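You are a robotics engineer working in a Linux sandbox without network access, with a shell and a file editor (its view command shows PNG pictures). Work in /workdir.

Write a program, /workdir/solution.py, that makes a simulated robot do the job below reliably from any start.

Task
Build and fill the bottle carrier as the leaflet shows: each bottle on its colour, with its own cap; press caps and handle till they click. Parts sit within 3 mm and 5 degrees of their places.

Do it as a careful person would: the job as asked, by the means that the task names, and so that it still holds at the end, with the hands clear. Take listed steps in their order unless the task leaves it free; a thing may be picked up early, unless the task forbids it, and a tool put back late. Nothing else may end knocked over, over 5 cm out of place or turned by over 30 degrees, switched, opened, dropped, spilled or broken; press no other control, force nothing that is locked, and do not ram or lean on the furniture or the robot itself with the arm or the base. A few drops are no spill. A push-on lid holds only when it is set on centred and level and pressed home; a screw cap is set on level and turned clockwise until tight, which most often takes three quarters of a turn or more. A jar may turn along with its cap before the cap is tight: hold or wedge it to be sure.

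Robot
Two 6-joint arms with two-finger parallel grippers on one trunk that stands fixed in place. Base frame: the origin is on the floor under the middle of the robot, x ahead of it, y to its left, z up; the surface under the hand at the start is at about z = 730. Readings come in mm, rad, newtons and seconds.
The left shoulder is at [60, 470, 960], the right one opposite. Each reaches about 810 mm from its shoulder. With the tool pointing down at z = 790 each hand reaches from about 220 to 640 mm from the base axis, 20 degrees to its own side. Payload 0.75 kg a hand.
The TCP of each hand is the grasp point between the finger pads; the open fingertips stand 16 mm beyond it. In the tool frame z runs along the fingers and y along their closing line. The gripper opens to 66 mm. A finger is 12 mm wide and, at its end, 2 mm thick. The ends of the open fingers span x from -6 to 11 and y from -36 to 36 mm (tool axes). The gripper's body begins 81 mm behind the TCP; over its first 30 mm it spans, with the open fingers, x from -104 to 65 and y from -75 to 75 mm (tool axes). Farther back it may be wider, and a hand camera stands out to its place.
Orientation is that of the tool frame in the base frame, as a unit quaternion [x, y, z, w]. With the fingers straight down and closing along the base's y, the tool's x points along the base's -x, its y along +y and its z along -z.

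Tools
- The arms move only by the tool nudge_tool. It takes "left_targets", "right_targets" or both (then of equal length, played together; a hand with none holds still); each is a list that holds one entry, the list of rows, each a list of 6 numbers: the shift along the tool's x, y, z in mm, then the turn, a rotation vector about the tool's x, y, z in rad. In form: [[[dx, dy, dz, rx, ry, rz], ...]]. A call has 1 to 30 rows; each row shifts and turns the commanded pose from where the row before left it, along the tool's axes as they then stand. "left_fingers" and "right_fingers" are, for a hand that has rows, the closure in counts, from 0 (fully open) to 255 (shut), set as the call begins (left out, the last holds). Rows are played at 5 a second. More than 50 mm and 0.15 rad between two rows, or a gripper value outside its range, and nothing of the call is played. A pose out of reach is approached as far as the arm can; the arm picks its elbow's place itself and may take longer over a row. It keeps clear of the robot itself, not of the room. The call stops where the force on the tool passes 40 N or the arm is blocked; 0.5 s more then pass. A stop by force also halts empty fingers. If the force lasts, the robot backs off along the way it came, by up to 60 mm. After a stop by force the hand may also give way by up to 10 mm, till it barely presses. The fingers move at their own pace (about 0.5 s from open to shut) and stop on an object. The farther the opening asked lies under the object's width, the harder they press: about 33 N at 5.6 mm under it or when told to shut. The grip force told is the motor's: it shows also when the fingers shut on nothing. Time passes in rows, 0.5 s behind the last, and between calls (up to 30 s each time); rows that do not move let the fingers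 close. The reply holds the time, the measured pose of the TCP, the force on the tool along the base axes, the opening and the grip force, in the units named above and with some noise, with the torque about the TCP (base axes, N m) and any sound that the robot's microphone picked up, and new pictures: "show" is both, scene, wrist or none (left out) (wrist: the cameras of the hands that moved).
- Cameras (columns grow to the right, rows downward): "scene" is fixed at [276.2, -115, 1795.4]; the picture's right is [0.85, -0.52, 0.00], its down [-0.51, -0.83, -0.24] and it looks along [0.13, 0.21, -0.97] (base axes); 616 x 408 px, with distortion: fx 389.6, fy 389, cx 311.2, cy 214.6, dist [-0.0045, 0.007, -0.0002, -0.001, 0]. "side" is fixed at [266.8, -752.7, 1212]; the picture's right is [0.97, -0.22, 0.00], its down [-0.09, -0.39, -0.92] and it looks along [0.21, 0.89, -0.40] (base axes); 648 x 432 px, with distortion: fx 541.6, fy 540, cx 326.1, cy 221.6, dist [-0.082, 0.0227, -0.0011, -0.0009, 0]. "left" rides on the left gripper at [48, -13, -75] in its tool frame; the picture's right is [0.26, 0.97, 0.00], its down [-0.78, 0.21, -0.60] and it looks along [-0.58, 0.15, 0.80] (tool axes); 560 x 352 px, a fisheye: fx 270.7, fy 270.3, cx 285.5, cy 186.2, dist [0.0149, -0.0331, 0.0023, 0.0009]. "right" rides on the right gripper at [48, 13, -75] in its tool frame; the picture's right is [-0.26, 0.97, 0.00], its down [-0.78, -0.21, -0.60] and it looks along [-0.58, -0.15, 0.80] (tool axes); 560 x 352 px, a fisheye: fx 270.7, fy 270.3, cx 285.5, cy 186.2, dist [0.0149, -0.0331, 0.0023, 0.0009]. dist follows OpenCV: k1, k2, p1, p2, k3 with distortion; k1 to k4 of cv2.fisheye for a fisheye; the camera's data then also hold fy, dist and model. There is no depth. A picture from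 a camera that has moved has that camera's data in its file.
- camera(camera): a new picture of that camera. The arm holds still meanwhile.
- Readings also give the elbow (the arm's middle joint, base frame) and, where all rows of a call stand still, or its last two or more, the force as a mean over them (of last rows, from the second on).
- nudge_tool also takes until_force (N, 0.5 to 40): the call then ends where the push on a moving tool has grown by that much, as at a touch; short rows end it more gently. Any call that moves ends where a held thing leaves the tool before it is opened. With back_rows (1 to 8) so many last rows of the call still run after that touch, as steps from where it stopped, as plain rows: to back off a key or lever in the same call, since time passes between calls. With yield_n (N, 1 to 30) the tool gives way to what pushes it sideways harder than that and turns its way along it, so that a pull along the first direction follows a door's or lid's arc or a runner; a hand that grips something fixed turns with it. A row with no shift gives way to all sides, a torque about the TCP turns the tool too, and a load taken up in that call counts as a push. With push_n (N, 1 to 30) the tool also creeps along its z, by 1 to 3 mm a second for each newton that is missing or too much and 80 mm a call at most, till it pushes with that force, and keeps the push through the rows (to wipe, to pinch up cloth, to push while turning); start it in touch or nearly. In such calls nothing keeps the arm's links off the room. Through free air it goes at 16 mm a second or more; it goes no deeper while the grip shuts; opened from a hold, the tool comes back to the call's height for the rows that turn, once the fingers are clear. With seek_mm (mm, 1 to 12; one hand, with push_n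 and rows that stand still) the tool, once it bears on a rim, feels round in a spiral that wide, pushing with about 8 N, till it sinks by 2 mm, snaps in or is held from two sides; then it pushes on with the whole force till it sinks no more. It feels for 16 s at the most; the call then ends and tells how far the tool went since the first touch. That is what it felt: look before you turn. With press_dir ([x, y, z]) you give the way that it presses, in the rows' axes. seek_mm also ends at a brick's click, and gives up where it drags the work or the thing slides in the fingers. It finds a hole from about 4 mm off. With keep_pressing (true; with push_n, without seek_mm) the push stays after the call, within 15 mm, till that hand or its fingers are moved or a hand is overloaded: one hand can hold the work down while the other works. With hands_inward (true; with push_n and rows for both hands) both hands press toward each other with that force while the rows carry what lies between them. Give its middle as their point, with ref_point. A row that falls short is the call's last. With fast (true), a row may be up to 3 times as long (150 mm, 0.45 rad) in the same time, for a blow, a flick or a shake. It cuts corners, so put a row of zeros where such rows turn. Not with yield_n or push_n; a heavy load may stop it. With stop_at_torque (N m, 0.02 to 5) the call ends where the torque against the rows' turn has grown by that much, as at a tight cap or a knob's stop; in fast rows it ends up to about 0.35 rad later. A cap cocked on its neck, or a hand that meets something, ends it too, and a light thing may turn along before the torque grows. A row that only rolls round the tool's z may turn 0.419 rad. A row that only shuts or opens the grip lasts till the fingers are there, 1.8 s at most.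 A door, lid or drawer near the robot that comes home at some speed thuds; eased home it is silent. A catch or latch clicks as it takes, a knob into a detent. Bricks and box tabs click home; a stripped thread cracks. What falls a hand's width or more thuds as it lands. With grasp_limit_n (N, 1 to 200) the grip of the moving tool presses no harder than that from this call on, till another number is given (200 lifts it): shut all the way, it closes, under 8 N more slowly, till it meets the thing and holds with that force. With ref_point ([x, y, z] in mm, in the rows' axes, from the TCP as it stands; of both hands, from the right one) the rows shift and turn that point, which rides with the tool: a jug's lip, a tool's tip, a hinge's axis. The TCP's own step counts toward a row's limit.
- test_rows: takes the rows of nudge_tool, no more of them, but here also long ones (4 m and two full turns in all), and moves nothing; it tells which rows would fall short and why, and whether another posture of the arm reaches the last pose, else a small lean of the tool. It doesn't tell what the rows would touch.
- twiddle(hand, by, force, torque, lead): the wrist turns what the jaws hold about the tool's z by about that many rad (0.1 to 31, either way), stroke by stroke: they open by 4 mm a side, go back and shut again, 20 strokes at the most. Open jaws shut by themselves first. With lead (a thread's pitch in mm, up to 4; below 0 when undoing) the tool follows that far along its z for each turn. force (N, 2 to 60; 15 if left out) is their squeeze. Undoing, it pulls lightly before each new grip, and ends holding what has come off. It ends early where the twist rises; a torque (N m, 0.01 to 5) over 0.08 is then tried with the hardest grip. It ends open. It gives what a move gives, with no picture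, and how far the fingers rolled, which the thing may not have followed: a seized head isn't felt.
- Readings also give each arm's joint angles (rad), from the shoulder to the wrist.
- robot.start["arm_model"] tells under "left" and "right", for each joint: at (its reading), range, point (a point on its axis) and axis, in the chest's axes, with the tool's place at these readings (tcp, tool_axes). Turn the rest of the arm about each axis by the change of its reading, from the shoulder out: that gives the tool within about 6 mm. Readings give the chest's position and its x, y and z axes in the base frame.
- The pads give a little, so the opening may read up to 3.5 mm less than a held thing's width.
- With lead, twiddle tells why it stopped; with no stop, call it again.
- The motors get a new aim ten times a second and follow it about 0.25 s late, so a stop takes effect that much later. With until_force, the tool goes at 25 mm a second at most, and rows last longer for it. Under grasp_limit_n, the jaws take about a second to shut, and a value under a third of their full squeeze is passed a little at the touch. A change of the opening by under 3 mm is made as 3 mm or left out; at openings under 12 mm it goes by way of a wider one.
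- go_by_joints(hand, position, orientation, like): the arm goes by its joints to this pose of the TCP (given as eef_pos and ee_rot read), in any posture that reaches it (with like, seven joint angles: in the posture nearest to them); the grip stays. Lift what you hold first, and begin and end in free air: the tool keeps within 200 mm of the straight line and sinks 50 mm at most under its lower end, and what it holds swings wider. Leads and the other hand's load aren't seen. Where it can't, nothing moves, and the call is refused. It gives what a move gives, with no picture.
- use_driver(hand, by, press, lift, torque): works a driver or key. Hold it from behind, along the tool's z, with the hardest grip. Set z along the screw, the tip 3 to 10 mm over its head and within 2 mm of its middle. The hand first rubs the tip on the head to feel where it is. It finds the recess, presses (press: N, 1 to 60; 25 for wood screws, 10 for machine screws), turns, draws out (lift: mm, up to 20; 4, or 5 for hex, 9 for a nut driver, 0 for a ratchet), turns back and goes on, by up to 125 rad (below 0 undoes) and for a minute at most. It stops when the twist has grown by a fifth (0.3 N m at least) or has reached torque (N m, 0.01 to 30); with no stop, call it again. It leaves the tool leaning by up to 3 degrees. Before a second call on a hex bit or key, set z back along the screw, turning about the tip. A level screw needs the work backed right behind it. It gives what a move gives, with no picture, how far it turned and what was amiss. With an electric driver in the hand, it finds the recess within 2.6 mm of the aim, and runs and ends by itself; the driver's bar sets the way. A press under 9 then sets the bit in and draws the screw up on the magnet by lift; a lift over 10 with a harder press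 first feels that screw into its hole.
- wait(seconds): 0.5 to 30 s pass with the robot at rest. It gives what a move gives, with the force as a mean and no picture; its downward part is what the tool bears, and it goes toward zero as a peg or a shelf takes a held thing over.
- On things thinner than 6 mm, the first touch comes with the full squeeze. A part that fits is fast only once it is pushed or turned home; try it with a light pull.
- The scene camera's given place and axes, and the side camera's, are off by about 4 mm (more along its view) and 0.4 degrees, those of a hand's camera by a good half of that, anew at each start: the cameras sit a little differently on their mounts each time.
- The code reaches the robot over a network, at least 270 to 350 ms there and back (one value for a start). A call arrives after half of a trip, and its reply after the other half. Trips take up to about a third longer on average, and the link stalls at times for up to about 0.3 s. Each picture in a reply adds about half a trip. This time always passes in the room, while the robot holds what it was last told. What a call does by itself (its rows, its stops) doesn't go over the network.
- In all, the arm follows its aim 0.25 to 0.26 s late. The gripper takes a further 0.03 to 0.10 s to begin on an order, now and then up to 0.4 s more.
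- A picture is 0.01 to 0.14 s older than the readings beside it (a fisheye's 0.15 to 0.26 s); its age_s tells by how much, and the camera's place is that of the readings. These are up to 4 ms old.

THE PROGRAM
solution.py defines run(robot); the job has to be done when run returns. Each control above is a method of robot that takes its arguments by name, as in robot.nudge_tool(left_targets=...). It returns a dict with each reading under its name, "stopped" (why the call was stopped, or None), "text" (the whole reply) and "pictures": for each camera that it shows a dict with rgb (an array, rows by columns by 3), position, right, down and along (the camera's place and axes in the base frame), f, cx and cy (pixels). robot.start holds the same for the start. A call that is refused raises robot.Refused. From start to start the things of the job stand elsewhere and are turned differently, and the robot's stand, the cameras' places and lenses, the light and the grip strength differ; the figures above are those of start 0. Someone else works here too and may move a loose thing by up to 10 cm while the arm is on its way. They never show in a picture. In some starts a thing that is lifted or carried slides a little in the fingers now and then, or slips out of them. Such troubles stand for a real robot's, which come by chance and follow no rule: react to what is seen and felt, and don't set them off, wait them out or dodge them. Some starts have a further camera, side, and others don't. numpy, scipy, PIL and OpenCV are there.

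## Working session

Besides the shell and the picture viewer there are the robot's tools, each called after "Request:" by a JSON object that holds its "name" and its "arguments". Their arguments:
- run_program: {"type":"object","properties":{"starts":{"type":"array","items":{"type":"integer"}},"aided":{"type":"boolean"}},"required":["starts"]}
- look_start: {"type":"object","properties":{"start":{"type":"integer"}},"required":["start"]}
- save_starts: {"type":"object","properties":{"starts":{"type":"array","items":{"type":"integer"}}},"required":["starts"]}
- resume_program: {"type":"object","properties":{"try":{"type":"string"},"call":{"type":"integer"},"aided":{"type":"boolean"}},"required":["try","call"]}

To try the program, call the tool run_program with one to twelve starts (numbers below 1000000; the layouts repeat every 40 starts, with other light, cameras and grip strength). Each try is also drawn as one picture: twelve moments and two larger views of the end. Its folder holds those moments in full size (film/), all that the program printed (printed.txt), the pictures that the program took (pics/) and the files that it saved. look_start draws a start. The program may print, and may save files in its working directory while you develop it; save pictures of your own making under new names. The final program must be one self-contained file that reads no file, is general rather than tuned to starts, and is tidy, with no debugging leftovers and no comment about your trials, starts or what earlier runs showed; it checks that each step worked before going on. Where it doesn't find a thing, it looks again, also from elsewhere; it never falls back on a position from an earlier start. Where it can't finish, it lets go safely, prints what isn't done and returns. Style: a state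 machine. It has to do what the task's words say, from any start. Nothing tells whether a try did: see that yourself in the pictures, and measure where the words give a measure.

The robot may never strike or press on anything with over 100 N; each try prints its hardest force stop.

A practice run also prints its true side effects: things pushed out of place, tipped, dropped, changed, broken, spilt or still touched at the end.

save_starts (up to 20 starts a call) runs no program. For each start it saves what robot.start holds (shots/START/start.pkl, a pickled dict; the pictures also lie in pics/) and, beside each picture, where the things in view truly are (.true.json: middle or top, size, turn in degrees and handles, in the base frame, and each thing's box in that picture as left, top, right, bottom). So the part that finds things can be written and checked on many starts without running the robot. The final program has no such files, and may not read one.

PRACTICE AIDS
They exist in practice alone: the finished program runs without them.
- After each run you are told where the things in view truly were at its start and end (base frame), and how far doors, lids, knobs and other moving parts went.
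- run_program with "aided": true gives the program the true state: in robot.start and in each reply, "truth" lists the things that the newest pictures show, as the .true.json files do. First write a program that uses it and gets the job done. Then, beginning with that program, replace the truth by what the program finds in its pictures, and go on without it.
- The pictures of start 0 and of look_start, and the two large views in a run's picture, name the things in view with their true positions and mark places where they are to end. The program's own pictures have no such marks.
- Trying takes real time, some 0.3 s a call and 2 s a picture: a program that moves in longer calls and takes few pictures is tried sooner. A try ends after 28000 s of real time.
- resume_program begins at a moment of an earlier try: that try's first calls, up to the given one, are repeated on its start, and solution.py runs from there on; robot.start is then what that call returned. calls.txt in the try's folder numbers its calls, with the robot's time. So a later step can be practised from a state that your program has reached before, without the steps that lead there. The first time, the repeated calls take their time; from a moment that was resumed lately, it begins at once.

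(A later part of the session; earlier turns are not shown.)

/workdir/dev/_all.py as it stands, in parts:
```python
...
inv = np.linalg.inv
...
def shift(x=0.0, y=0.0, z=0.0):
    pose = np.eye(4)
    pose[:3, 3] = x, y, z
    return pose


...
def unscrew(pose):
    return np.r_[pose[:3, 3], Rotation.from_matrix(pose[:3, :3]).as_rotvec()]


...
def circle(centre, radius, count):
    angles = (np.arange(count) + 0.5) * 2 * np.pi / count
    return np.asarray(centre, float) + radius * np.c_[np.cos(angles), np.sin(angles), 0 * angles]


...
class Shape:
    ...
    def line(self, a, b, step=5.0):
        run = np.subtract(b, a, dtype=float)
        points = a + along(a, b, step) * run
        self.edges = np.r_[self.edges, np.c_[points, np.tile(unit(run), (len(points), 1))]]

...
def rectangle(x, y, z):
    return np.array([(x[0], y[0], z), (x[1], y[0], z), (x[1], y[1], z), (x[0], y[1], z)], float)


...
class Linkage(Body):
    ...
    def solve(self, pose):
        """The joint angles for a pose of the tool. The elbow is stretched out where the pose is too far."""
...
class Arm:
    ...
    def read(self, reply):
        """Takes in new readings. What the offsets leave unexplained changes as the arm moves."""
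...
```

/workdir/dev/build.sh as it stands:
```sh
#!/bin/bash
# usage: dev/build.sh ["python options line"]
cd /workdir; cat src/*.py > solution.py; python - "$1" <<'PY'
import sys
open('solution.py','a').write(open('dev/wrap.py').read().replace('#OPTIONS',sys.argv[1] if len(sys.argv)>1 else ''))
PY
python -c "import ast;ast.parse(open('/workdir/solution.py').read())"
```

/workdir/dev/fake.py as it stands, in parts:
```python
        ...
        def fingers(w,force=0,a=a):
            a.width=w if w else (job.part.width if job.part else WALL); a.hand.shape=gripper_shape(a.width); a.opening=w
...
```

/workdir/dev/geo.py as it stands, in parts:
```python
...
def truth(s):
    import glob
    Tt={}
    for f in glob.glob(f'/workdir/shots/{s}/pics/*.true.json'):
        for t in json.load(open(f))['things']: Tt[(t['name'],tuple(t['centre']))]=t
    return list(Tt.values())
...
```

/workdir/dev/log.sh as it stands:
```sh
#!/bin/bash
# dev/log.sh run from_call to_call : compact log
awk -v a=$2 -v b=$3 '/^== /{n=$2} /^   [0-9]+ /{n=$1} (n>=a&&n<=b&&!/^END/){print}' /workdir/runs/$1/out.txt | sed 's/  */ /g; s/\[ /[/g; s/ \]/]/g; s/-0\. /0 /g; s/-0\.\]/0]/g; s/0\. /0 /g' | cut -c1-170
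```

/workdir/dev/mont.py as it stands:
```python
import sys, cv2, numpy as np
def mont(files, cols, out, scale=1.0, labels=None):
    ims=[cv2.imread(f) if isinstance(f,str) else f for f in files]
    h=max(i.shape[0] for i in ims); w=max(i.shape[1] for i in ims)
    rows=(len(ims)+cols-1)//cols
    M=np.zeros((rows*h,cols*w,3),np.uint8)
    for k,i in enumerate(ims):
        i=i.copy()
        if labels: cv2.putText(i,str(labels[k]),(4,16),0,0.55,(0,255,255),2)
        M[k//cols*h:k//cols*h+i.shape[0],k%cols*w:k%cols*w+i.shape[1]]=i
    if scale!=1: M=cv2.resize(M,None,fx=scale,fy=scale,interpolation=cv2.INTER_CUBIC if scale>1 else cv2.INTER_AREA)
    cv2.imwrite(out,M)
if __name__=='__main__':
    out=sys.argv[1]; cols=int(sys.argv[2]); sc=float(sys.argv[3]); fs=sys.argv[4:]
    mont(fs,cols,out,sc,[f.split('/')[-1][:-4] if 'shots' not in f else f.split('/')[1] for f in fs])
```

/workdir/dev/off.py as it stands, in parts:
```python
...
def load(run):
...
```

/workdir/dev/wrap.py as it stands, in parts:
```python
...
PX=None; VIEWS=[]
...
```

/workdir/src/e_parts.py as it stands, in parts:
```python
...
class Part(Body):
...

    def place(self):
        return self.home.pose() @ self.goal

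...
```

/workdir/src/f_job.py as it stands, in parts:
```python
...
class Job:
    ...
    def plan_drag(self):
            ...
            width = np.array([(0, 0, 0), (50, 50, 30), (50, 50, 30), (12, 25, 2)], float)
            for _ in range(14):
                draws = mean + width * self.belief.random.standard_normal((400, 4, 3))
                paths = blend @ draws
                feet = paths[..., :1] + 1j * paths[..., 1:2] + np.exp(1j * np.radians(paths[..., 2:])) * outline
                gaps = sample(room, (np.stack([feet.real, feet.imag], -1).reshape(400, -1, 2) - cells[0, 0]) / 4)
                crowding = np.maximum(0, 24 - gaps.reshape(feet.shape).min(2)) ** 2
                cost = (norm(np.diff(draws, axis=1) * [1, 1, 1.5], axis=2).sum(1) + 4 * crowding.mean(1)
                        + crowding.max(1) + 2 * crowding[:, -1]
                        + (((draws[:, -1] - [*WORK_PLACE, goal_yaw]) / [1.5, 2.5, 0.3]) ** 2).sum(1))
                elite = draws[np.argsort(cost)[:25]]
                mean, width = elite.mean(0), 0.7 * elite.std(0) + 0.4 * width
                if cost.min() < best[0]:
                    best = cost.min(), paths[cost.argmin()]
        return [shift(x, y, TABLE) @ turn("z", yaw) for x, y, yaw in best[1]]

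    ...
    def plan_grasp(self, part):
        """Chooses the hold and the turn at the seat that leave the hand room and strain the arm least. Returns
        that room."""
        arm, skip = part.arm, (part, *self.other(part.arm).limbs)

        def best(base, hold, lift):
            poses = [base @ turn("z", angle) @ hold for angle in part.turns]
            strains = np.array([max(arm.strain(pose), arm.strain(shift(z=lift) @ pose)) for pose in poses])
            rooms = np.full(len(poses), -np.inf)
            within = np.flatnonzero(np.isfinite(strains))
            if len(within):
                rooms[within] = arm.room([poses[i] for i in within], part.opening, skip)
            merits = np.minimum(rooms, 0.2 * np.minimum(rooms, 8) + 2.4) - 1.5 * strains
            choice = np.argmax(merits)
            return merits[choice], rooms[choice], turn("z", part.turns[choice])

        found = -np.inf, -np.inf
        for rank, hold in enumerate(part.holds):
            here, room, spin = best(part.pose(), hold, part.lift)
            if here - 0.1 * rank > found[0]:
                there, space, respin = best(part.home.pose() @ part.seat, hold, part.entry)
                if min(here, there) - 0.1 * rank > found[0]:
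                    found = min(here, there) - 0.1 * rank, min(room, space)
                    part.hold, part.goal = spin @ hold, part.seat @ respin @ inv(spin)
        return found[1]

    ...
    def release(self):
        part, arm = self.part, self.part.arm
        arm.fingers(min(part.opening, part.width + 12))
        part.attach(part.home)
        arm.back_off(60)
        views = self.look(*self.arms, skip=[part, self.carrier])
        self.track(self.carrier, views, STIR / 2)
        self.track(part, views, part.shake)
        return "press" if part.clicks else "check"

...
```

```bash
cd /workdir/dev; cat lib.py geo.py | head -60; cat plot.py | head -40
```

```text
import glob, pickle, json, sys, os
sys.path.insert(0,'/workdir/dev')
exec(compile(''.join(open(f).read() for f in sorted(glob.glob('/workdir/src/*.py'))),'/workdir/dev/_all.py','exec'))
open('/workdir/dev/_all.py','w').write(''.join(open(f).read() for f in sorted(glob.glob('/workdir/src/*.py'))))
from mont import mont
np.set_printoptions(suppress=True,precision=2,linewidth=200)
def draw(view,bodies,sc=2,crop=None):
    im=cv2.resize(np.clip(view.image,0,255).astype(np.uint8)[...,::-1],None,fx=sc,fy=sc,interpolation=cv2.INTER_CUBIC)
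    for b in bodies:
        if not(b.known and b.shape): continue
        s=Sighting(view,b)
        if len(s.points):
            for u in (s.pixels(s.points)+.5)*sc-.5: cv2.circle(im,tuple(np.round(u*16).astype(int)),13,(255,255,0),-1,cv2.LINE_AA,4)
    if crop: im=im[int(crop[1]*sc):int(crop[3]*sc),int(crop[0]*sc):int(crop[2]*sc)]
    return im
def desc(M): return np.r_[M[:3,3],heading(M[:3,0]),slant(M)].round(1)
import numpy as np, cv2, pickle, json
from scipy.spatial.transform import Rotation as Rot
from scipy.optimize import least_squares
np.set_printoptions(suppress=True,precision=2,linewidth=200)
def proj(pic,Pc):
    Pc=np.asarray(Pc,float); x,y,z=Pc[...,0],Pc[...,1],Pc[...,2]; k=pic['dist']
    if pic['model']=='fisheye':
        r=np.hypot(x,y)+1e-12; t=np.arctan2(r,z); t2=t*t
        s=t*(1+t2*(k[0]+t2*(k[1]+t2*(k[2]+t2*k[3]))))/r; a,b=x*s,y*s
    else:
        a,b=x/z,y/z; r2=a*a+b*b; s=1+r2*(k[0]+r2*(k[1]+r2*k[4]))
        a,b=a*s+2*k[2]*a*b+k[3]*(r2+2*a*a),b*s+k[2]*(r2+2*b*b)+2*k[3]*a*b
    return np.stack([pic['f']*a+pic['cx'],pic['fy']*b+pic['cy']],-1)
def rays(pic,uv):
    uv=np.asarray(uv,float); a=(uv[...,0]-pic['cx'])/pic['f']; b=(uv[...,1]-pic['cy'])/pic['fy']; k=pic['dist']
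    if pic['model']=='fisheye':
        d=np.hypot(a,b)+1e-12; t=d.copy()
        for _ in range(12):
            t2=t*t; t=d/(1+t2*(k[0]+t2*(k[1]+t2*(k[2]+t2*k[3]))))
        return np.stack([a/d*np.sin(t),b/d*np.sin(t),np.cos(t)],-1)
    x,y=a,b
    for _ in range(10):
        r2=x*x+y*y; s=1+r2*(k[0]+r2*(k[1]+r2*k[4]))
        x,y=(a-2*k[2]*x*y-k[3]*(r2+2*x*x))/s,(b-k[2]*(r2+2*y*y)-2*k[3]*x*y)/s
    v=np.stack([x,y,np.ones_like(x)],-1); return v/np.linalg.norm(v,axis=-1,keepdims=True)
def T(R=np.eye(3),p=(0,0,0)):
    M=np.eye(4); M[:3,:3]=R; M[:3,3]=p; return M
def camT(pic):
    R=np.stack([pic['right'],pic['down'],pic['along']],1); u,_,v=np.linalg.svd(R); return T(u@v,pic['position'])
def ap(M,P): return np.asarray(P,float)@M[:3,:3].T+M[:3,3]
def ex(x): return T(Rot.from_rotvec(x[3:]).as_matrix(),x[:3])
def lg(M): return np.r_[M[:3,3],Rot.from_matrix(M[:3,:3]).as_rotvec()]
inv=np.linalg.inv
def RZ(d): return Rot.from_euler('z',d,degrees=True).as_matrix()
def pics(run,cam=None):
    L=pickle.load(open(run+'/log.pkl','rb')); out=[]; last={}
    for i,(n,k,r,c) in enumerate(L):
        last={**last,**r}
        for cn,p in r.get('pictures',{}).items():
            if cam is None or cn==cam: out.append((i,cn,p,last))
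    return out
def toolT(r,h): return T(Rot.from_quat(r[h+'_ee_rot']).as_matrix(),r[h+'_eef_pos'])
def seg(a,b,step=4.,trim=1.5):
    a=np.array(a,float);b=np.array(b,float);L=np.linalg.norm(b-a);d=(b-a)/L
import numpy as np, cv2
COL=[(255,0,0),(0,0,255),(0,150,0),(200,0,200),(0,150,200),(150,150,0),(0,0,0),(120,120,120)]
def plot(series,title='',W=480,H=300,line=False,ylim=None):
    im=np.full((H,W,3),255,np.uint8); X=np.concatenate([np.asarray(s[0],float) for s in series]); Y=np.concatenate([np.asarray(s[1],float) for s in series])
    x0,x1=np.nanmin(X),np.nanmax(X)+1e-9; y0,y1=ylim or (np.nanmin(Y),np.nanmax(Y)+1e-9)
    f=lambda x,y:(int(40+(x-x0)/(x1-x0)*(W-50)),int(H-20-(y-y0)/(y1-y0)*(H-40)))
    def ticks(a,b):
        s=10**np.floor(np.log10((b-a)/3)); s*=[k for k in(1,2,5,10) if (b-a)/(s*k)<8][0]; return np.arange(np.ceil(a/s),b/s)*s
    for t in ticks(x0,x1): cv2.line(im,f(t,y0),f(t,y1),(225,)*3); cv2.putText(im,f'{t:g}',(f(t,y0)[0]-8,H-5),0,.35,0)
    for t in ticks(y0,y1): cv2.line(im,f(x0,t),f(x1,t),(225,)*3); cv2.putText(im,f'{t:.3g}',(2,f(x0,t)[1]+3),0,.35,0)
    for k,(x,y) in enumerate(series):
        P=[f(a,b) for a,b in zip(x,y) if np.isfinite(a) and np.isfinite(b)]
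        for p in P: cv2.circle(im,p,2,COL[k%8],-1)
        if line:
            for a,b in zip(P,P[1:]): cv2.line(im,a,b,COL[k%8])
    cv2.putText(im,title,(45,13),0,.45,0); return im
```

```bash
cd /workdir/dev; cat > m10.py <<'E'
from lib import *
from geo import truth
im=np.full((560,900,3),255,np.uint8)
f=lambda x,y:(int(520-y*0.8),int(560-(x-100)*0.8))
for s in range(40):
    for t in truth(s):
        n=t['name']; c=t['centre']
        col={'cap':(0,0,255),'bottle':(0,160,0),'base':(0,0,0),'plate':(255,0,255),'long':(255,0,0),'short':(255,150,0),'handle':(0,150,200)}
        k=[v for kk,v in col.items() if kk in n]
        cv2.circle(im,f(*c[:2]),3 if 'cap' not in n else 4,k[0] if k else (150,150,150),-1)
        if 'cap' in n and c[0]<420 and c[1]<200: cv2.putText(im,str(s),f(*c[:2]),0,.35,(0,0,0))
cv2.rectangle(im,f(233,-110),f(377,130),(0,0,0)); cv2.line(im,f(178,-500),f(178,600),(0,0,0))
for x in range(200,800,100): cv2.putText(im,str(x),f(x,640),0,.4,0)
for y in range(-400,700,100): cv2.putText(im,str(y),f(120,y),0,.4,0)
cv2.imwrite('../view/a.png',im)
print(set(t['name'] for s in range(40) for t in truth(s)))
print([ (s,sum('cap' in t['name'] for t in truth(s))) for s in range(40) if sum('cap' in t['name'] for t in truth(s))!=6])
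E
OMP_NUM_THREADS=1 python m10.py
```

```text
{'plywood carrier base', 'yellow juice bottle', 'picnic name plate', 'yellow juice cap', 'green juice bottle', 'blue juice cap', 'purple juice bottle', 'red juice bottle', 'orange juice bottle', 'orange juice cap', 'green juice cap', 'short divider', 'red juice cap', 'blue juice bottle', 'long divider'}
[(0, 5), (1, 5), (2, 5), (3, 5), (4, 5), (5, 5), (6, 5), (7, 5), (8, 5), (9, 5), (10, 5), (11, 5), (12, 5), (13, 5), (14, 5), (15, 5), (16, 5), (17, 5), (18, 5), (19, 5), (20, 5), (21, 5), (22, 5), (23, 5), (24, 5), (25, 5), (26, 5), (27, 5), (28, 5), (29, 5), (30, 5), (31, 5), (32, 5), (33, 5), (34, 5), (35, 5), (36, 5), (37, 5), (38, 5), (39, 5)]
```

View /workdir/view/a.png

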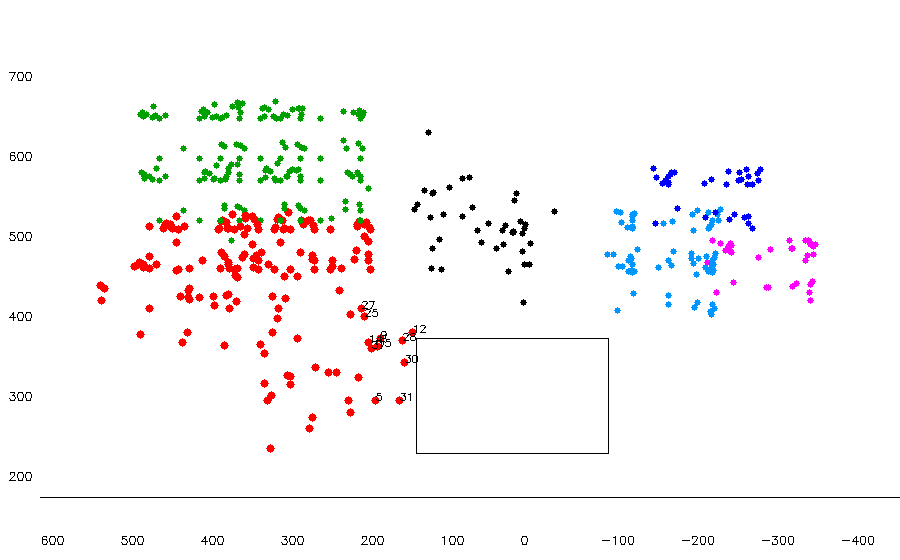

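```bash
cd /workdir; python - <<'E'
s=open('src/f_job.py').read()
s=s.replace("""                        + crowding.max(1) + 2 * crowding[:, -1]
""","""                        + crowding.max(1) + 2 * crowding[:, -1] + 10 * np.maximum(0, 216 - feet[:, -1, -1].real) ** 2
""")
s=s.replace("def best(base, hold, lift):","def best(base, hold, lift, width):").replace("[poses[i] for i in within], part.opening, skip)","[poses[i] for i in within], width, skip)")
s=s.replace("hold, part.lift)\n","hold, part.lift, part.opening)\n").replace("hold, part.entry)\n","hold, part.entry, part.ajar())\n")
s=s.replace("arm.fingers(min(part.opening, part.width + 12))","arm.fingers(part.ajar())")
open('src/f_job.py','w').write(s)
s=open('src/e_parts.py').read()
s=s.replace("    def place(self):","    def ajar(self):\n        return min(self.opening, self.width + 12)\n\n    def place(self):")
open('src/e_parts.py','w').write(s)
E
cd dev; OMP_NUM_THREADS=1 python fake.py "[2]" 2>&1 | cut -c1-300; cd ..; dev/build.sh
```

```text
carry: the right arm has no free way
2 3s [285.  15.  89.] [285.  15.  89.] lo48/2 []
```

Request:
{"name": "run_program", "arguments": {"starts": [8], "aided": true}}

```text
start 8: the program ran to its end; ended at 430 s after 259 calls; force stops 0; side effects: bc bottle orange is still touched; picture: runs/014_start8/film.png
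truly, at the start (base frame, mm): plywood carrier base middle [470.0, -12.0, 755.0], turned 2.0 degrees; long divider middle [575.0, -298.0, 766.0], turned -96.0 degrees; short divider middle [525.0, -248.0, 766.0], turned -96.0 degrees; short divider middle [470.0, -242.0, 766.0], turned -96.0 degrees; picnic name plate middle [482.0, -367.0, 765.0], turned -96.0 degrees; red juice bottle middle [575.0, 275.0, 789.0], turned -90.0 degrees; orange juice bottle middle [652.0, 351.0, 789.0], turned -90.0 degrees; yellow juice bottle middle [575.0, 199.0, 789.0], turned -90.0 degrees; green juice bottle middle [652.0, 199.0, 789.0], turned -90.0 degrees; blue juice bottle middle [575.0, 351.0, 789.0], turned -90.0 degrees; purple juice bottle middle [652.0, 275.0, 789.0], turned -90.0 degrees; red juice cap middle [513.0, 187.0, 744.0], turned -90.0 degrees; orange juice cap middle [465.0, 223.0, 744.0], turned -90.0 degrees; yellow juice cap middle [426.0, 413.0, 738.0], turned -10.0 degrees; green juice cap middle [465.0, 363.0, 744.0], turned -90.0 degrees; blue juice cap middle [513.0, 257.0, 744.0], turned -90.0 degrees
truly, at the end (base frame, mm): plywood carrier base middle [306.0, -20.0, 755.0], turned -87.0 degrees; long divider middle [310.0, -19.0, 767.0], turned -87.0 degrees; short divider middle [308.0, 13.0, 767.0], turned -177.0 degrees; short divider middle [312.0, -51.0, 767.0], turned -177.0 degrees; picnic name plate middle [235.0, -24.0, 771.0], turned -87.0 degrees; red juice bottle middle [575.0, 275.0, 789.0], turned -90.0 degrees; orange juice bottle middle [330.0, -23.0, 868.0], turned -165.0 degrees; yellow juice bottle middle [575.0, 199.0, 789.0], turned -90.0 degrees; green juice bottle middle [275.0, 41.0, 790.0], turned -132.0 degrees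; blue juice bottle middle [575.0, 351.0, 789.0], turned -90.0 degrees; purple juice bottle middle [281.0, -87.0, 790.0], turned -147.0 degrees; red juice cap middle [513.0, 187.0, 744.0], turned -90.0 degrees; orange juice cap middle [465.0, 223.0, 744.0], turned -90.0 degrees; yellow juice cap middle [426.0, 413.0, 738.0], turned -10.0 degrees; green juice cap middle [465.0, 363.0, 744.0], turned -90.0 degrees; blue juice cap middle [513.0, 257.0, 744.0], turned -90.0 degrees
```

```bash
cd /workdir; grep -E "^==|^[a-z]" runs/014_start8/out.txt | tr '\n' ';' | cut -c1-2800; echo; dev/log.sh 014_start8 160 259 | grep -v "obs .* q=0.[89]" | cut -c1-130
```

```text
== 0 wake  t=0 real=0 cpu=1;== 10 orient  t=13 real=9 cpu=1;== 25 survey  t=45 real=32 cpu=4;== 34 draw  t=64 real=50 cpu=10;== 49 draw  t=98 real=78 cpu=13;== 49 calibrate  t=98 real=79 cpu=14;== 62 choose  t=129 real=101 cpu=16;== 62 grasp long divider t=129 real=101 cpu=16;== 70 carry long divider t=144 real=113 cpu=17;== 77 insert long divider t=157 real=131 cpu=21;== 89 release long divider t=172 real=145 cpu=21;== 93 check long divider t=176 real=150 cpu=22;long divider True False [-1.1  1.1 -0.7  0.6 -0.  -0.2];== 93 choose long divider t=176 real=150 cpu=22;== 93 grasp short divider t=176 real=150 cpu=22;== 106 carry short divider t=198 real=166 cpu=23;== 113 insert short divider t=211 real=183 cpu=25;== 124 release short divider t=224 real=195 cpu=25;== 128 check short divider t=228 real=200 cpu=27;short divider True False [-0.7 -0.7 -1.3 -1.  -0.2 -0.1];== 128 choose short divider t=228 real=200 cpu=27;== 128 grasp short divider t=228 real=200 cpu=27;== 139 carry short divider t=247 real=212 cpu=27;== 145 insert short divider t=255 real=225 cpu=30;== 157 release short divider t=269 real=238 cpu=30;==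 161 check short divider t=273 real=243 cpu=31;short divider True False [ 0.2  1.1 -0.2  0.9  0.1 -0. ];== 161 choose short divider t=273 real=243 cpu=31;== 161 grasp name plate t=273 real=243 cpu=31;== 169 carry name plate t=288 real=254 cpu=32;== 175 insert name plate t=296 real=268 cpu=34;== 190 release name plate t=315 real=290 cpu=34;== 194 check name plate t=319 real=296 cpu=35;name plate False False [-0.1  0.4  2.5 -0.4  0.2 -0.2];== 194 choose name plate t=319 real=296 cpu=35;== 194 grasp green bottle t=319 real=296 cpu=35;== 202 carry green bottle t=336 real=307 cpu=36;== 210 insert green bottle t=349 real=326 cpu=38;== 219 release green bottle t=361 real=336 cpu=39;== 223 check green bottle t=365 real=341 cpu=39;green bottle False False [ 2.   1.5  2.6  0.2 -0.1  0. ];== 223 choose green bottle t=365 real=341 cpu=39;== 223 grasp purple bottle t=365 real=342 cpu=40;== 230 carry purple bottle t=380 real=353 cpu=40;== 237 insert purple bottle t=392 real=369 cpu=43;== 241 release purple bottle t=399 real=374 cpu=43;== 245 check purple bottle t=402 real=380 cpu=44;purple bottle False False [ 2.   0.5  1.  -0.1 -0.1 -0. ];== 245 choose purple bottle t=402 real=380 cpu=44;== 245 grasp orange bottle t=402 real=380 cpu=44;== 256 carry orange bottle t=423 real=393 cpu=45;carry: the orange bottle is not seen in the fingers;== 259 stop orange bottle t=429 real=402 cpu=47;

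== 161 check short divider t=273 real=243 cpu=31
short divider True False [0.2 1.1 -0.2 0.9 0.1 0]
== 161 choose short divider t=273 real=243 cpu=31
== 161 grasp name plate t=273 real=243 cpu=31
 162 r fingers 146 w 27.7 F 0.1
 163 r t280 to [481.2 -359.6 872.2] err [-0.3 -0.5 0.3] 0.2d F [-4.5 -1.1 -0.6] 
 obs red cap 0164r q=0.57 REJ 
 165 r t283 to [481.7 -360.8 819.1] err [0.3 -0.2 1.2] 0.2d F [0.9 0.3 2.] 
 167 r t285 to [481.7 -361.4 797.1] err [-0.2 -0.5 -0.4] 0.3d F [1.1 0.6 2.4] 
 168 r fingers 254 w 2.9 F 33.3
 169 r t288 to [481.2 -362.7 835.9] err [1.3 -0.5 0.2] 0.3d F [-0.2 0.8 -3.] 
== 169 carry name plate t=288 real=254 cpu=32
 170 r t293 to [230.2 -27.9 863.9] err [-1.4 0.4 0.2] 0.2d F [-0.7 1.7 1.7] 
 obs short divider 0171l q=0.72 [-0.1 0.1 0 0 0 0.]
 obs short divider 0171l q=0.63 REJ 
 obs long divider 0172r q=1.00 [0 0 0 0 0 0]
 173 r t296 to [232. -28.4 838.6] err [0.6 0.8 0.1] 0.2d F [0.6 0.3 1.7] 
 obs short divider 0174l q=0.74 [-0.1 0 0 0 0 0.]
 obs short divider 0174l q=0.66 REJ 
 obs long divider 0175r q=1.00 [0 0 0 0 0 0]
 obs yellow bottle 0175r q=0.78 [0 -0.1 0 0 0 0.]
== 175 insert name plate t=296 real=268 cpu=34
 176 r t299 to [235.9 -28.2 835.7] err [-0.7 0.7 -0.2] 0.1d F [0.6 0.6 1.4] 
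 177 r t300 to [235.9 -28.2 835.7] err [-0.7 0.5 -0.5] 0.1d F [-0.1 1.1 2.2] 
 178 r t301 to [235.9 -28.2 835.7] err [-0.6 0.4 -0.9] 0.1d F [0.1 1.5 1.3] 
 179 r t302 to [235.9 -28.2 835.7] err [-0.5 -0.1 -1.] 0.1d F [1.3 4.2 -1.4] 
 180 r t303 to [235.9 -28.2 835.7] err [-0.4 -0.1 -0.6] 0.1d F [1.2 4.3 -2.5] 
 181 r t304 to [235.9 -28.2 829.7] err [-0.5 -0.2 -0.7] 0.4d F [-0.2 -0.4 1.3] (0, 0, 0) c
 182 r t305 to [236.2 -32.2 829.7] err [-0.6 1.4 0.9] 0.1d F [1.1 5.7 -2.] (0, 0, 0) c
 183 r t307 to [235.8 -26.5 826.2] err [-0.4 1.1 0.6] 0.2d F [-3.5 -4. 0.] (0, 0, 0) c
 184 r t308 to [235.6 -22.4 821.7] err [-0.4 0.5 0.3] 0.2d F [-2.3 -5.7 0.3] (0, 0, 0) c
 185 r t309 to [235.6 -22. 814.7] err [-0.6 0.7 1.3] 0.2d F [0.8 0.8 1.6] (0, 0, 0) c
 186 r t310 to [235.5 -21.6 812.4] err [-0.6 -0.2 0.4] 0.4d F [-0.5 1.2 1.6] (0, 0, 0) c
 187 r t312 to [235.5 -21.6 803.7] err [-0.4 0.5 2.7] 0.2d F [-0.5 -0.3 8.7] (0, 0, 0) c
 188 r t313 to [235.5 -21.6 803.7] err [-0.3 0.6 2.6] 0.2d F [-2.3 0.3 10.] (0, 0, -4) c
 189 r t314 to [235.5 -21.6 803.7] err [-0.3 0.9 2.5] 0.2d F [-1.8 -0.8 18.3] (0, 0, -8) c
 190 r t315 to [235.2 -20.7 806.2] err [0 0 0.] 0.1d F [-1.5 -2.3 8.] c
== 190 release name plate t=315 real=290 cpu=34
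 191 r fingers 193 w 15.8 F 0.2
 192 r t319 to [235.2 -20.6 866.2] err [1.3 0.2 0.9] 0.2d F [-0.2 0.8 -2.7] 
 obs short divider 0193l q=0.71 [-0.1 0 0 0 0 0.]
 obs short divider 0193l q=0.65 REJ 
 obs long divider 0194r q=1.00 [0 0 0 0 0 0]
== 194 check name plate t=319 real=296 cpu=35
name plate False False [-0.1 0.4 2.5 -0.4 0.2 -0.2]
== 194 choose name plate t=319 real=296 cpu=35
== 194 grasp green bottle t=319 real=296 cpu=35
 195 l fingers 15 w 61.7 F 0.1
 196 l t326 to [629.4 202.2 892.6] err [-0.9 -1.9 -2.4] 0.6d F [-7.1 4.1 0.] 
 obs orange bottle 0197l q=0.34 REJ 
 obs green bottle 0197l q=0.79 [0.5 -0.8 0 0 0 0.]
 obs green bottle 0197l q=0.79 [0.5 -0.9 0 0 0 0]
 obs green bottle 0197l q=0.79 [0.5 -0.9 0.1 0 0 0]
 198 l t329 to [641.5 201.4 841.] err [-1.4 -0.4 -1.4] 0.5d F [-6.2 3.1 0.8] 
 obs red bottle 0199l q=0.72 [-0.1 0 0 0 0 0.]
 obs orange bottle 0199l q=0.28 REJ 
 obs green bottle 0199l q=0.74 [-0.1 0.1 0 0 0 0]
 obs green bottle 0199l q=0.74 [-0.1 0.1 0 0 0 0]
 obs green bottle 0199l q=0.75 [-0.1 0.1 0 0 0 0]
 200 l t332 to [646.3 201.6 819.6] err [-0.8 0 0.] 0.4d F [-6.4 3. 1.6] 
 201 l fingers 254 w 48.4 F 33.5
 202 l t336 to [648. 201.6 930.] err [0 0.4 0.3] 0.6d F [1.4 0.6 -2.2] 
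== 202 carry green bottle t=336 real=307 cpu=36
 203 r fingers 0 w 65.9 F 0.1
 204 r t341 to [408.6 -53.6 962.6] err [1.2 -1.7 -1.7] 0.6d F [-6.8 -5.5 -1.3] 
 205 l t345 to [268.9 45.9 895.9] err [0.7 -1.2 2.3] 0.1d F [0.1 -0.8 1.] 
 obs green bottle 0206l+0207r q=0.70 [2.2 0.2 0.4 0.1 -0.8 0.1]
 obs green bottle 0206l+0207r q=0.70 [2.2 0.2 0.4 0.1 -0.7 0.1]
 obs green bottle 0206l+0207r q=0.69 [2.3 0.2 0.3 0.2 -0.6 -1.3]
 208 l t349 to [268.4 46.9 845.6] err [0.2 -0.8 1.7] 0.5d F [0.5 -0.4 0.4] 
 obs name plate 0209l q=1.00 [0.1 0 0 0.1 0 0.1]
 obs purple cap 0209l q=0.71 [0 0 0 0 0 0.]
 obs orange cap 0209l q=0.79 [0 0 0 0 0 0]
 obs long divider 0210r q=0.78 [0 0.2 0 0 0 0.]
 obs green bottle 0209l+0210r q=0.73 [-0.5 0 0.3 -0.1 0.1 0]
 obs green bottle 0209l+0210r q=0.73 [-0.6 0 0.4 -0.1 0 0]
 obs green bottle 0209l+0210r q=0.72 [-0.7 0 0.4 -0.1 0 -0.3]
== 210 insert green bottle t=349 real=326 cpu=38
 211 l t353 to [269.2 47.2 824.3] err [-0.1 -0.6 0.8] 0.4d F [0.5 -1.3 1.6] 
 212 l t354 to [269.2 47.2 824.3] err [-0.4 -0.3 0.1] 0.4d F [-0.6 1.6 1.] 
 213 l t355 to [269.2 47.2 824.3] err [-0.3 2. -1.5] 0.4d F [-1.7 2.9 0.7] 
 214 l t356 to [269.2 47.2 824.3] err [-1.2 0.8 -0.9] 0.6d F [-2.3 3.1 0.9] 
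 215 l t357 to [269.2 47.2 824.3] err [1.5 -1.1 1.8] 0.4d F [1.8 -3.4 -2.1] 
 216 l t358 to [269.2 47.2 819.8] err [0.5 -0.8 2.7] 0.3d F [-1.7 3.9 8.4] (0, 0, 0) c
 217 l t359 to [269.2 47.2 819.8] err [0.6 -1. 2.6] 0.5d F [-1.1 2.5 14.1] (0, 0, -4) c
 218 l t360 to [269.2 47.2 819.8] err [0.6 -1.1 2.6] 0.5d F [-0.5 1. 15.6] (0, 0, -8) c
 219 l t361 to [269.8 46.2 822.4] err [0.1 -0.1 0.1] 0.2d F [-0.7 0.9 2.6] c
== 219 release green bottle t=361 real=336 cpu=39
 220 l fingers 15 w 62.5 F 0.0
 221 l t365 to [269.9 45.6 882.6] err [-0.5 0.2 0.4] 0.3d F [0 0.3 -2.2] 
 obs name plate 0222l q=0.51 REJ 
 obs purple cap 0222l q=0.74 [0 0 0 0 0 0]
 obs name plate 0223r q=0.17 REJ 
== 223 check green bottle t=365 real=341 cpu=39
green bottle False False [2. 1.5 2.6 0.2 -0.1 0.]
== 223 choose green bottle t=365 real=341 cpu=39
== 223 grasp purple bottle t=365 real=342 cpu=40
 224 l t371 to [629.3 278.1 892.4] err [-0.8 2. -3.5] 0.5d F [-5.9 1.7 0.5] 
 obs orange bottle 0225l q=0.35 REJ 
 obs purple bottle 0225l q=0.79 [-0.1 -0.5 0.1 0 0 0.]
 obs purple bottle 0225l q=0.79 [0 -0.5 0.1 0 0 0.]
 226 l t374 to [641.1 277.7 840.8] err [-0.2 -1.6 -1.1] 0.4d F [-4.8 2.4 1.] 
 obs orange bottle 0227l q=0.36 REJ 
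 obs purple bottle 0227l q=0.79 [0 0 0 0 0 0]
 obs purple bottle 0227l q=0.78 [0 0 0 0 0 0]
 obs purple bottle 0227l q=0.78 [0 0 0 0 0 0]
 228 l t376 to [646.1 277.6 819.4] err [-0.3 0.3 -0.5] 0.4d F [-4.7 1.6 1.2] 
 229 l fingers 254 w 48.4 F 33.4
 230 l t380 to [646.6 278.3 929.2] err [-1.8 0 -2.5] 0.7d F [1.9 -1. -2.5] 
== 230 carry purple bottle t=380 real=353 cpu=40
 231 r t384 to [317.7 -221.5 895.2] err [1.4 0.1 1.6] 0.3d F [3.5 1. -1.3] 
 232 l t389 to [277.4 -79.3 895.2] err [-1.4 -2.2 0.7] 0.5d F [-0.2 -0.5 1.] 
 obs handle 0233l q=0.71 [0 0.1 -0.1 0 0 0.]
 obs yellow bottle 0234r q=0.68 REJ 
 235 l t392 to [276.9 -79.3 844.9] err [-0.5 -1.3 1.3] 0.4d F [0.2 -0.1 1.4] 
 obs long divider 0236l q=1.00 [0 0 0 0 0 0]
 obs yellow bottle 0237r q=0.68 REJ 
 obs purple bottle 0236l+0237r q=0.76 [0.3 0.1 0.1 0 -0.3 0]
 obs purple bottle 0236l+0237r q=0.78 [0.4 0.1 0 0 -0.3 0]
== 237 insert purple bottle t=392 real=369 cpu=43
 238 l t395 to [277. -79.6 823.8] err [-0.5 0.1 0.1] 0.3d F [-0.4 -0.7 0.4] 
 239 l t396 to [277. -79.6 819.3] err [0.1 -1.1 2.1] 0.3d F [-1.6 4.1 3.6] (0, 0, 0) c
 240 l t398 to [277. -79.6 819.3] err [0.3 -1.6 2.1] 0.3d F [-1.3 3.6 7.8] (0, 0, -4) c
 241 l t399 to [277. -79.6 819.3] err [0.5 -1.6 2.] 0.6d F [-0.9 0.5 14.5] (0, 0, -8) c
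== 241 release purple bottle t=399 real=374 cpu=43
 TXT 242 ["left hand out of reach, approached as far as the arm can: row 1 (row 1: the arm can't take that pose from this posture;
 242 l fingers 15 w 62.5 F 0.0
 243 l t402 to [278. -81.3 881.5] err [-1.2 3.8 1.6] 2.9d F [0.3 -1.1 -2.9] 
 obs green bottle 0245r q=0.69 REJ 
 obs purple bottle 0244l+0245r q=0.76 [-0.6 -0.7 -0.8 -0.3 0.4 0.]
 obs purple bottle 0244l+0245r q=0.76 [-0.7 -0.7 -0.8 -0.3 0.5 0.]
== 245 check purple bottle t=402 real=380 cpu=44
purple bottle False False [2. 0.5 1. -0.1 -0.1 0]
== 245 choose purple bottle t=402 real=380 cpu=44
== 245 grasp orange bottle t=402 real=380 cpu=44
 246 l t409 to [621.1 353.6 893.1] err [1.9 -0.6 -12.5] 3.2d F [-5.5 1.9 -0.1] 
 obs orange bottle 0247l q=0.78 [10.5 0.1 0 0 0 0]
 obs orange bottle 0247l q=0.78 [11.6 0 0.1 0 0 0.]
 obs orange bottle 0247l q=0.77 [11.7 0 0.1 0 0 0.]
 248 l t412 to [641.8 353.7 841.1] err [3.4 -1.4 -9.7] 2.8d F [-6. 1.3 0.2] 
 250 l t413 to [646.4 353.8 819.5] err [4.7 -5.1 -6.7] 2.9d F [-5. 1.3 1.] 
 251 l t414 to [646.4 353.8 819.5] err [6.3 -5.8 -5.3] 3.2d F [0.8 0.7 -2.7] 
 252 l t416 to [646.4 353.8 819.5] err [5.6 -7.9 -4.4] 3.0d F [1.6 -0.2 -3.] 
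 253 l t417 to [646.4 353.8 819.5] err [6.2 -8.1 -3.] 3.1d F [2. 0.1 -3.] 
 254 l t418 to [646.4 353.8 819.5] err [6.5 -8.4 0.7] 3.1d F [0.9 -0.4 -2.3] 
 255 l fingers 254 w 48.8 F 32.9
 256 l t423 to [652.8 346.4 930.7] err [-0.5 -6.9 -0.8] 3.4d F [2.2 0.2 -2.9] 
== 256 carry orange bottle t=423 real=393 cpu=45
 257 l t429 to [335.7 -20.4 896.8] err [-6.3 -1.2 4.5] 3.7d F [0.3 -0.8 1.4] 
 obs purple bottle 0258l q=0.77 [-0.2 0 0.1 0 0.1 0.]
 obs handle 0258l q=0.79 [0 0.1 -0.1 0 0 0.]
 obs purple bottle 0259r q=0.64 REJ 
 obs long divider 0259r q=0.59 REJ 
 obs short divider 0259r q=0.31 REJ 
 obs green bottle 0259r q=0.66 REJ 
 obs carrier 0258l+0259r q=0.61 [0.4 -0.1 0 0 0 -0.2]
 obs carrier 0258l+0259r q=0.61 [0.7 -0.1 0 0 0 -0.2]
 obs carrier 0258l+0259r q=0.61 [0.7 -0.1 0 0 0 -0.2]
 obs orange bottle 0258l+0259r q=0.42 REJ 
 obs orange bottle 0258l+0259r q=0.51 [0.4 -8.4 -0.3 -1.2 2.6 1.7]
 obs orange bottle 0258l+0259r q=0.64 [-0.3 -8.4 0.2 0 1.3 9.1]
carry: the orange bottle is not seen in the fingers
== 259 stop orange bottle t=429 real=402 cpu=47
```

View /workdir/runs/014_start8/film.png

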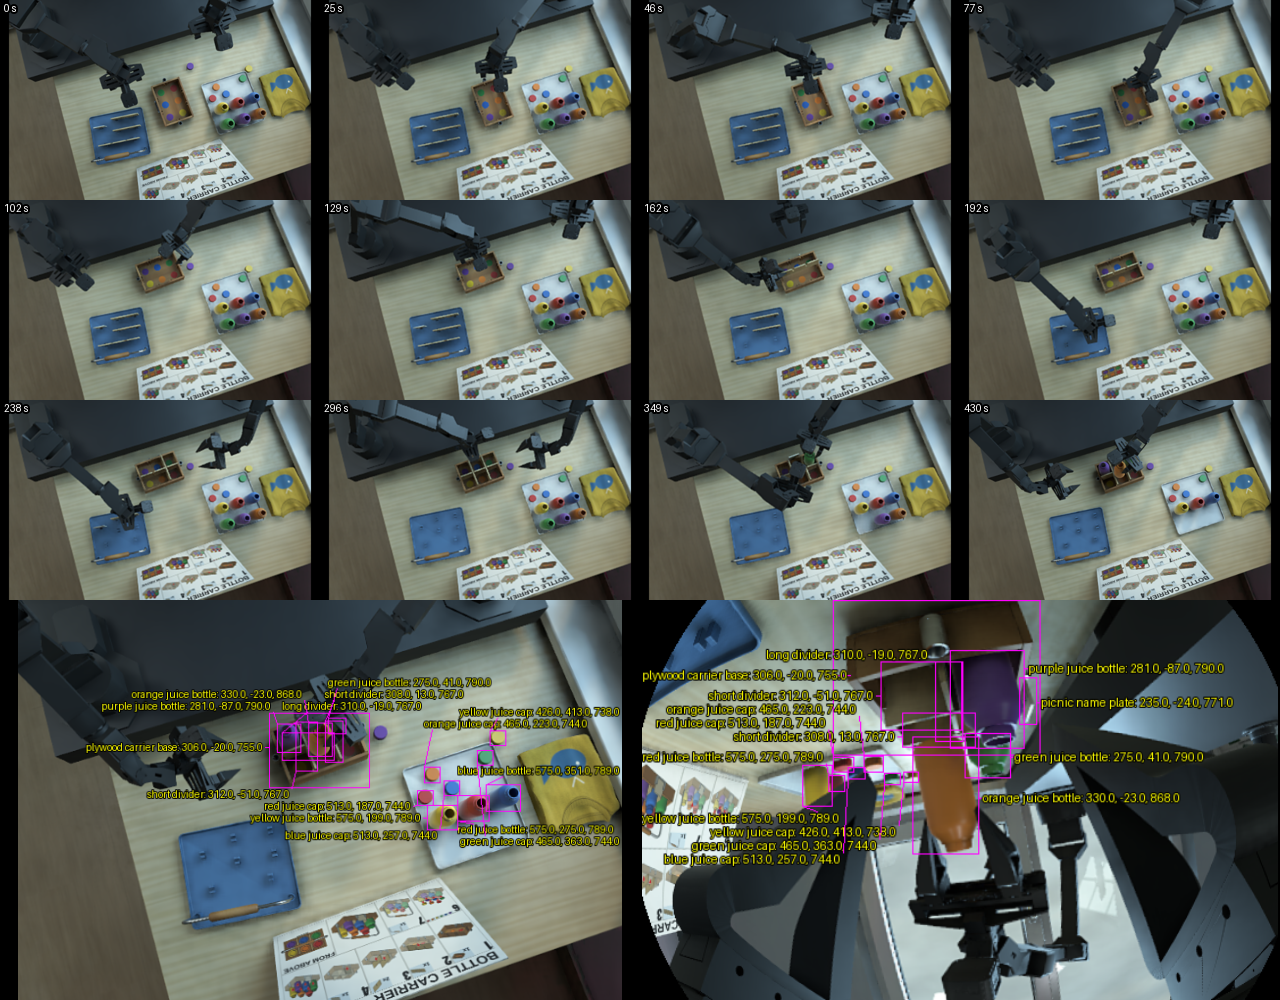

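```bash
cd /workdir; grep "TXT" runs/014_start8/out.txt | cut -c1-700; cd dev; cat > m11.py <<'E'
from off import *
job,V,L=load('../runs/014_start8')
for i in (216,217,218,219,220,238,239,240,241,242,243):
    n,k,r=L[i]; print(i,np.degrees(r['left_joint angles']).round(1),r['left_force'],r['stopped'],np.array(k['left_targets'][0]).sum(0))
print(L[242][2].keys())
E
OMP_NUM_THREADS=1 python m11.py; grep END ../runs/014_start8/out.txt
```

```text
   TXT 242 ["left hand out of reach, approached as far as the arm can: row 1 (row 1: the arm can't take that pose from this posture; short by 0.0 mm and 0.052 rad)"]
216 [ 68.   24.2   0.  109.4 -25.9  25.   48.1] [-1.7, 3.9, 8.4] None [12.68  0.88 14.69 -0.01  0.03  0.01]
217 [ 68.   24.2   0.  109.4 -25.8  24.9  47.7] [-1.1, 2.5, 14.1] None [ 4.19  1.29  2.62 -0.    0.01 -0.  ]
218 [ 68.   24.2   0.  109.4 -25.9  24.9  47.8] [-0.5, 1.0, 15.6] None [ 4.17  1.29  2.64 -0.    0.01 -0.  ]
219 [ 68.   24.2   0.  109.4 -25.9  24.9  47.8] [-0.7, 0.9, 2.6] None [-10.34  -2.92  -7.35   0.01  -0.03   0.01]
220 [ 68.1  24.3   0.  109.4 -26.4  24.8  48.6] [0.0, -0.9, -0.5] None [0. 0. 0. 0. 0. 0.]
238 [70.4 41.3  0.  76.9 -9.7 36.8 20.1] [-0.4, -0.7, 0.4] None [ 9.42  0.07 19.38 -0.    0.01 -0.  ]
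239 [70.4 41.8  0.  76.5 -9.7 36.8 20.1] [-1.6, 4.1, 3.6] None [-1.21 -0.35  3.01  0.   -0.01 -0.  ]
240 [ 70.5  42.    0.   76.2 -10.2  36.9  20.8] [-1.3, 3.6, 7.8] None [ 5.66  0.61  4.33 -0.    0.02 -0.  ]
241 [70.3 41.9  0.  76.5 -9.7 36.4 19.9] [-0.9, 0.5, 14.5] None [ 8.86  2.21  5.77 -0.    0.02  0.  ]
242 [ 70.4  41.9   0.   76.5 -10.1  36.4  20.1] [-0.3, 1.3, -0.2] None [0. 0. 0. 0. 0. 0.]
243 [70.3 34.3  0.  78.6 -9.1 39.  18.3] [0.3, -1.1, -2.9] None [-53.71  -2.67 -81.38   0.01  -0.07   0.01]
dict_keys(['stopped', 'text', 'time_s', 'left_eef_pos', 'left_ee_rot', 'left_force', 'left_mean force', 'left_torque', 'left_grip_width', 'left_gripper_force', 'left_joint angles', 'left_elbow', 'left hand out of reach, approached as far as the arm can', 'right_eef_pos', 'right_ee_rot', 'right_force', 'right_mean force', 'right_torque', 'right_grip_width', 'right_gripper_force', 'right_joint angles', 'right_elbow', "left joints allow a turn about the tool's z of", 'chest position', 'chest axes', 'truth', 'pictures'])
END left hand [329.3 -20.6 900.7 107.3 152.2]
END forearm [ 307.8   69.4 1078.   151.8  113. ]
END right hand [ 318.8 -222.1  897.   -79.8  131. ]
END forearm [ 344.4 -370.1 1027.9  128.4  137.6]
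END room [0. 0. 0. 0. 0.]
END carrier [308.9 -18.2 729.9 -86.7   0.1]
END blue tray [ 574.8 -295.4  730.1  -96.2    0. ]
END white tray [556.  275.2 730.   -0.3   0. ]
END long divider [309.3 -17.4 736.8 -86.8   0.3]
END short divider [ 306.6   14.9  736.4 -176.8    0.5]
END short divider [ 310.7  -49.6  737.  -176.6    0.3]
END name plate [234.9 -22.9 741.9 -86.7   0.4]
END red bottle [574.2 278.  736.2   0.    0. ]
END orange bottle [338.  -20.8 816.1 -73.1   3.5]
END yellow bottle [573.7 202.1 737.1   0.    0. ]
END green bottle [273.9  42.  739.8 -41.8   0.2]
END blue bottle [574.1 354.7 736.    0.    0. ]
END purple bottle [280.  -85.8 738.4 -57.2   0.2]
END red cap [510.8 189.9 735.6   0.    0. ]
END orange cap [463.4 225.9 735.9   0.    0. ]
END yellow cap [423.  416.4 730.2   0.    0. ]
END green cap [463.2 366.3 736.    0.    0. ]
END blue cap [511.  260.  735.8   0.    0. ]
END purple cap [321.9 140.7 729.7   0.    0.1]
END handle [ 630.5 -301.4  735.8  -96.3    0.5]
END left [-0.1  0.3 -0.2  0.7  0.2 -0.7] [-1.5  1.4  1.3]
END right [-0.6  0.2 -0.1  2.4 -0.2 -2.6] [-0.8 -0.5  0.5]
```

```bash
cd /workdir; ls runs/014_start8/ck | tr '\n' ' ' | cut -c1-100; cat > /tmp/opt.py <<'E'
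RESUME='/workdir/runs/014_start8/ck/0241_release.pkl'
def EXP(job):
    a=job.left; print(PX.start['arm_model']['left'])
    print('cmd',a.command[:3,3]+a.shoulder,np.degrees(a.linkage.solve(a.command)))
    def t(d,f,R=np.eye(4)):
        C=shift(*d)@a.command@R; row=unscrew(inv(a.command)@C)
        k={} if f is None else dict(left_fingers=f)
        r=PX.r.test_rows(left_targets=[[row.tolist()]],**k); print(d,f,r['text'][:260].replace('\n',' | '))
    for f in (None,255,15): t((0,0,0),f)
    for d in ((10,0,0),(-10,0,0),(-30,0,0),(0,10,0),(0,-10,0),(0,-30,0),(0,0,10),(0,0,-10)): t(d,15)
E
dev/build.sh "$(cat /tmp/opt.py)"
```

```text
0000_wake.pkl 0010_orient.pkl 0025_survey.pkl 0034_draw.pkl 0049_calibrate.pkl 0049_draw.pkl 0062_ch
```

Request:
{"name": "resume_program", "arguments": {"try": "runs/014_start8", "call": 241, "aided": true}}

```text
start 8: the program ran to its end; ended at 402 s after 11 calls; force stops 0; side effects: bc bottle purple is still touched; picture: runs/015_start8/film.png
truly, at the start (base frame, mm): plywood carrier base middle [470.0, -12.0, 755.0], turned 2.0 degrees; long divider middle [575.0, -298.0, 766.0], turned -96.0 degrees; short divider middle [525.0, -248.0, 766.0], turned -96.0 degrees; short divider middle [470.0, -242.0, 766.0], turned -96.0 degrees; picnic name plate middle [482.0, -367.0, 765.0], turned -96.0 degrees; red juice bottle middle [575.0, 275.0, 789.0], turned -90.0 degrees; orange juice bottle middle [652.0, 351.0, 789.0], turned -90.0 degrees; yellow juice bottle middle [575.0, 199.0, 789.0], turned -90.0 degrees; green juice bottle middle [652.0, 199.0, 789.0], turned -90.0 degrees; blue juice bottle middle [575.0, 351.0, 789.0], turned -90.0 degrees; purple juice bottle middle [652.0,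 275.0, 789.0], turned -90.0 degrees; red juice cap middle [513.0, 187.0, 744.0], turned -90.0 degrees; orange juice cap middle [465.0, 223.0, 744.0], turned -90.0 degrees; yellow juice cap middle [426.0, 413.0, 738.0], turned -10.0 degrees; green juice cap middle [465.0, 363.0, 744.0], turned -90.0 degrees; blue juice cap middle [513.0, 257.0, 744.0], turned -90.0 degrees
truly, at the end (base frame, mm): plywood carrier base middle [306.0, -20.0, 755.0], turned -87.0 degrees; long divider middle [310.0, -19.0, 767.0], turned -87.0 degrees; short divider middle [308.0, 13.0, 767.0], turned -177.0 degrees; short divider middle [312.0, -51.0, 767.0], turned -177.0 degrees; picnic name plate middle [235.0, -24.0, 771.0], turned -87.0 degrees; red juice bottle middle [575.0, 275.0, 789.0], turned -90.0 degrees; orange juice bottle middle [652.0, 351.0, 789.0], turned -90.0 degrees; yellow juice bottle middle [575.0, 199.0, 789.0], turned -90.0 degrees; green juice bottle middle [275.0, 41.0, 790.0], turned -132.0 degrees; blue juice bottle middle [575.0, 351.0, 789.0], turned -90.0 degrees; purple juice bottle middle [281.0, -87.0, 790.0], turned -147.0 degrees; red juice cap middle [513.0, 187.0, 744.0], turned -90.0 degrees; orange juice cap middle [465.0, 223.0, 744.0], turned -90.0 degrees; yellow juice cap middle [426.0, 413.0, 738.0], turned -10.0 degrees; green juice cap middle [465.0, 363.0, 744.0], turned -90.0 degrees; blue juice cap middle [513.0, 257.0, 744.0], turned -90.0 degrees
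```

```bash
cd /workdir; grep -v END runs/015_start8/out.txt | cut -c1-900
```

```text
{'at': [0.88244, 0.15219, 0.0, 1.38195, -0.00017, 1.62228, 0.87842], 'range': [[-3.05433, 3.05433], [-1.81514, 1.22173], [0.0, 0.0], [0.03491, 3.10669], [-3.05433, 3.05433], [-1.8326, 2.19911], [-3.05433, 3.05433]], 'point': [[60.0, 470.0, -48.0], [60.0, 470.0, 0.0], [60.0, 470.0, 0.0], [126.3, 389.4, 287.5], [253.3, 235.0, 294.8], [316.7, 157.9, 298.5], [315.8, 159.1, 193.7]], 'axis': [[0.0, 0.0, -1.0], [0.7723, 0.6352, 0.0], [0.0, 0.0, 0.0], [0.7723, 0.6352, 0.0], [-0.6348, 0.7718, -0.0366], [0.7723, 0.6352, 0.0002], [0.0093, -0.0116, 0.9999]], 'slides': [False, False, False, False, False, False, False], 'tcp': [315.0, 160.2, 98.7], 'tool_axes': [[-1.0, 0.0032, 0.0085], [0.0033, 0.9999, 0.0115], [-0.0085, 0.0116, -0.9999]]}
cmd [278.5 -76.8 812.1] [-70.2  42.4  77.2   9.7  36.6 -20.3]
(0, 0, 0) None every row is in reach
(0, 0, 0) 255 every row is in reach
(0, 0, 0) 15 every row is in reach
(10, 0, 0) 15 every row is in reach
(-10, 0, 0) 15 every row is in reach
(-30, 0, 0) 15 every row is in reach
(0, 10, 0) 15 every row is in reach
(0, -10, 0) 15 every row is in reach
(0, -30, 0) 15 every row is in reach
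(0, 0, 10) 15 every row is in reach
(0, 0, -10) 15 every row is in reach
```

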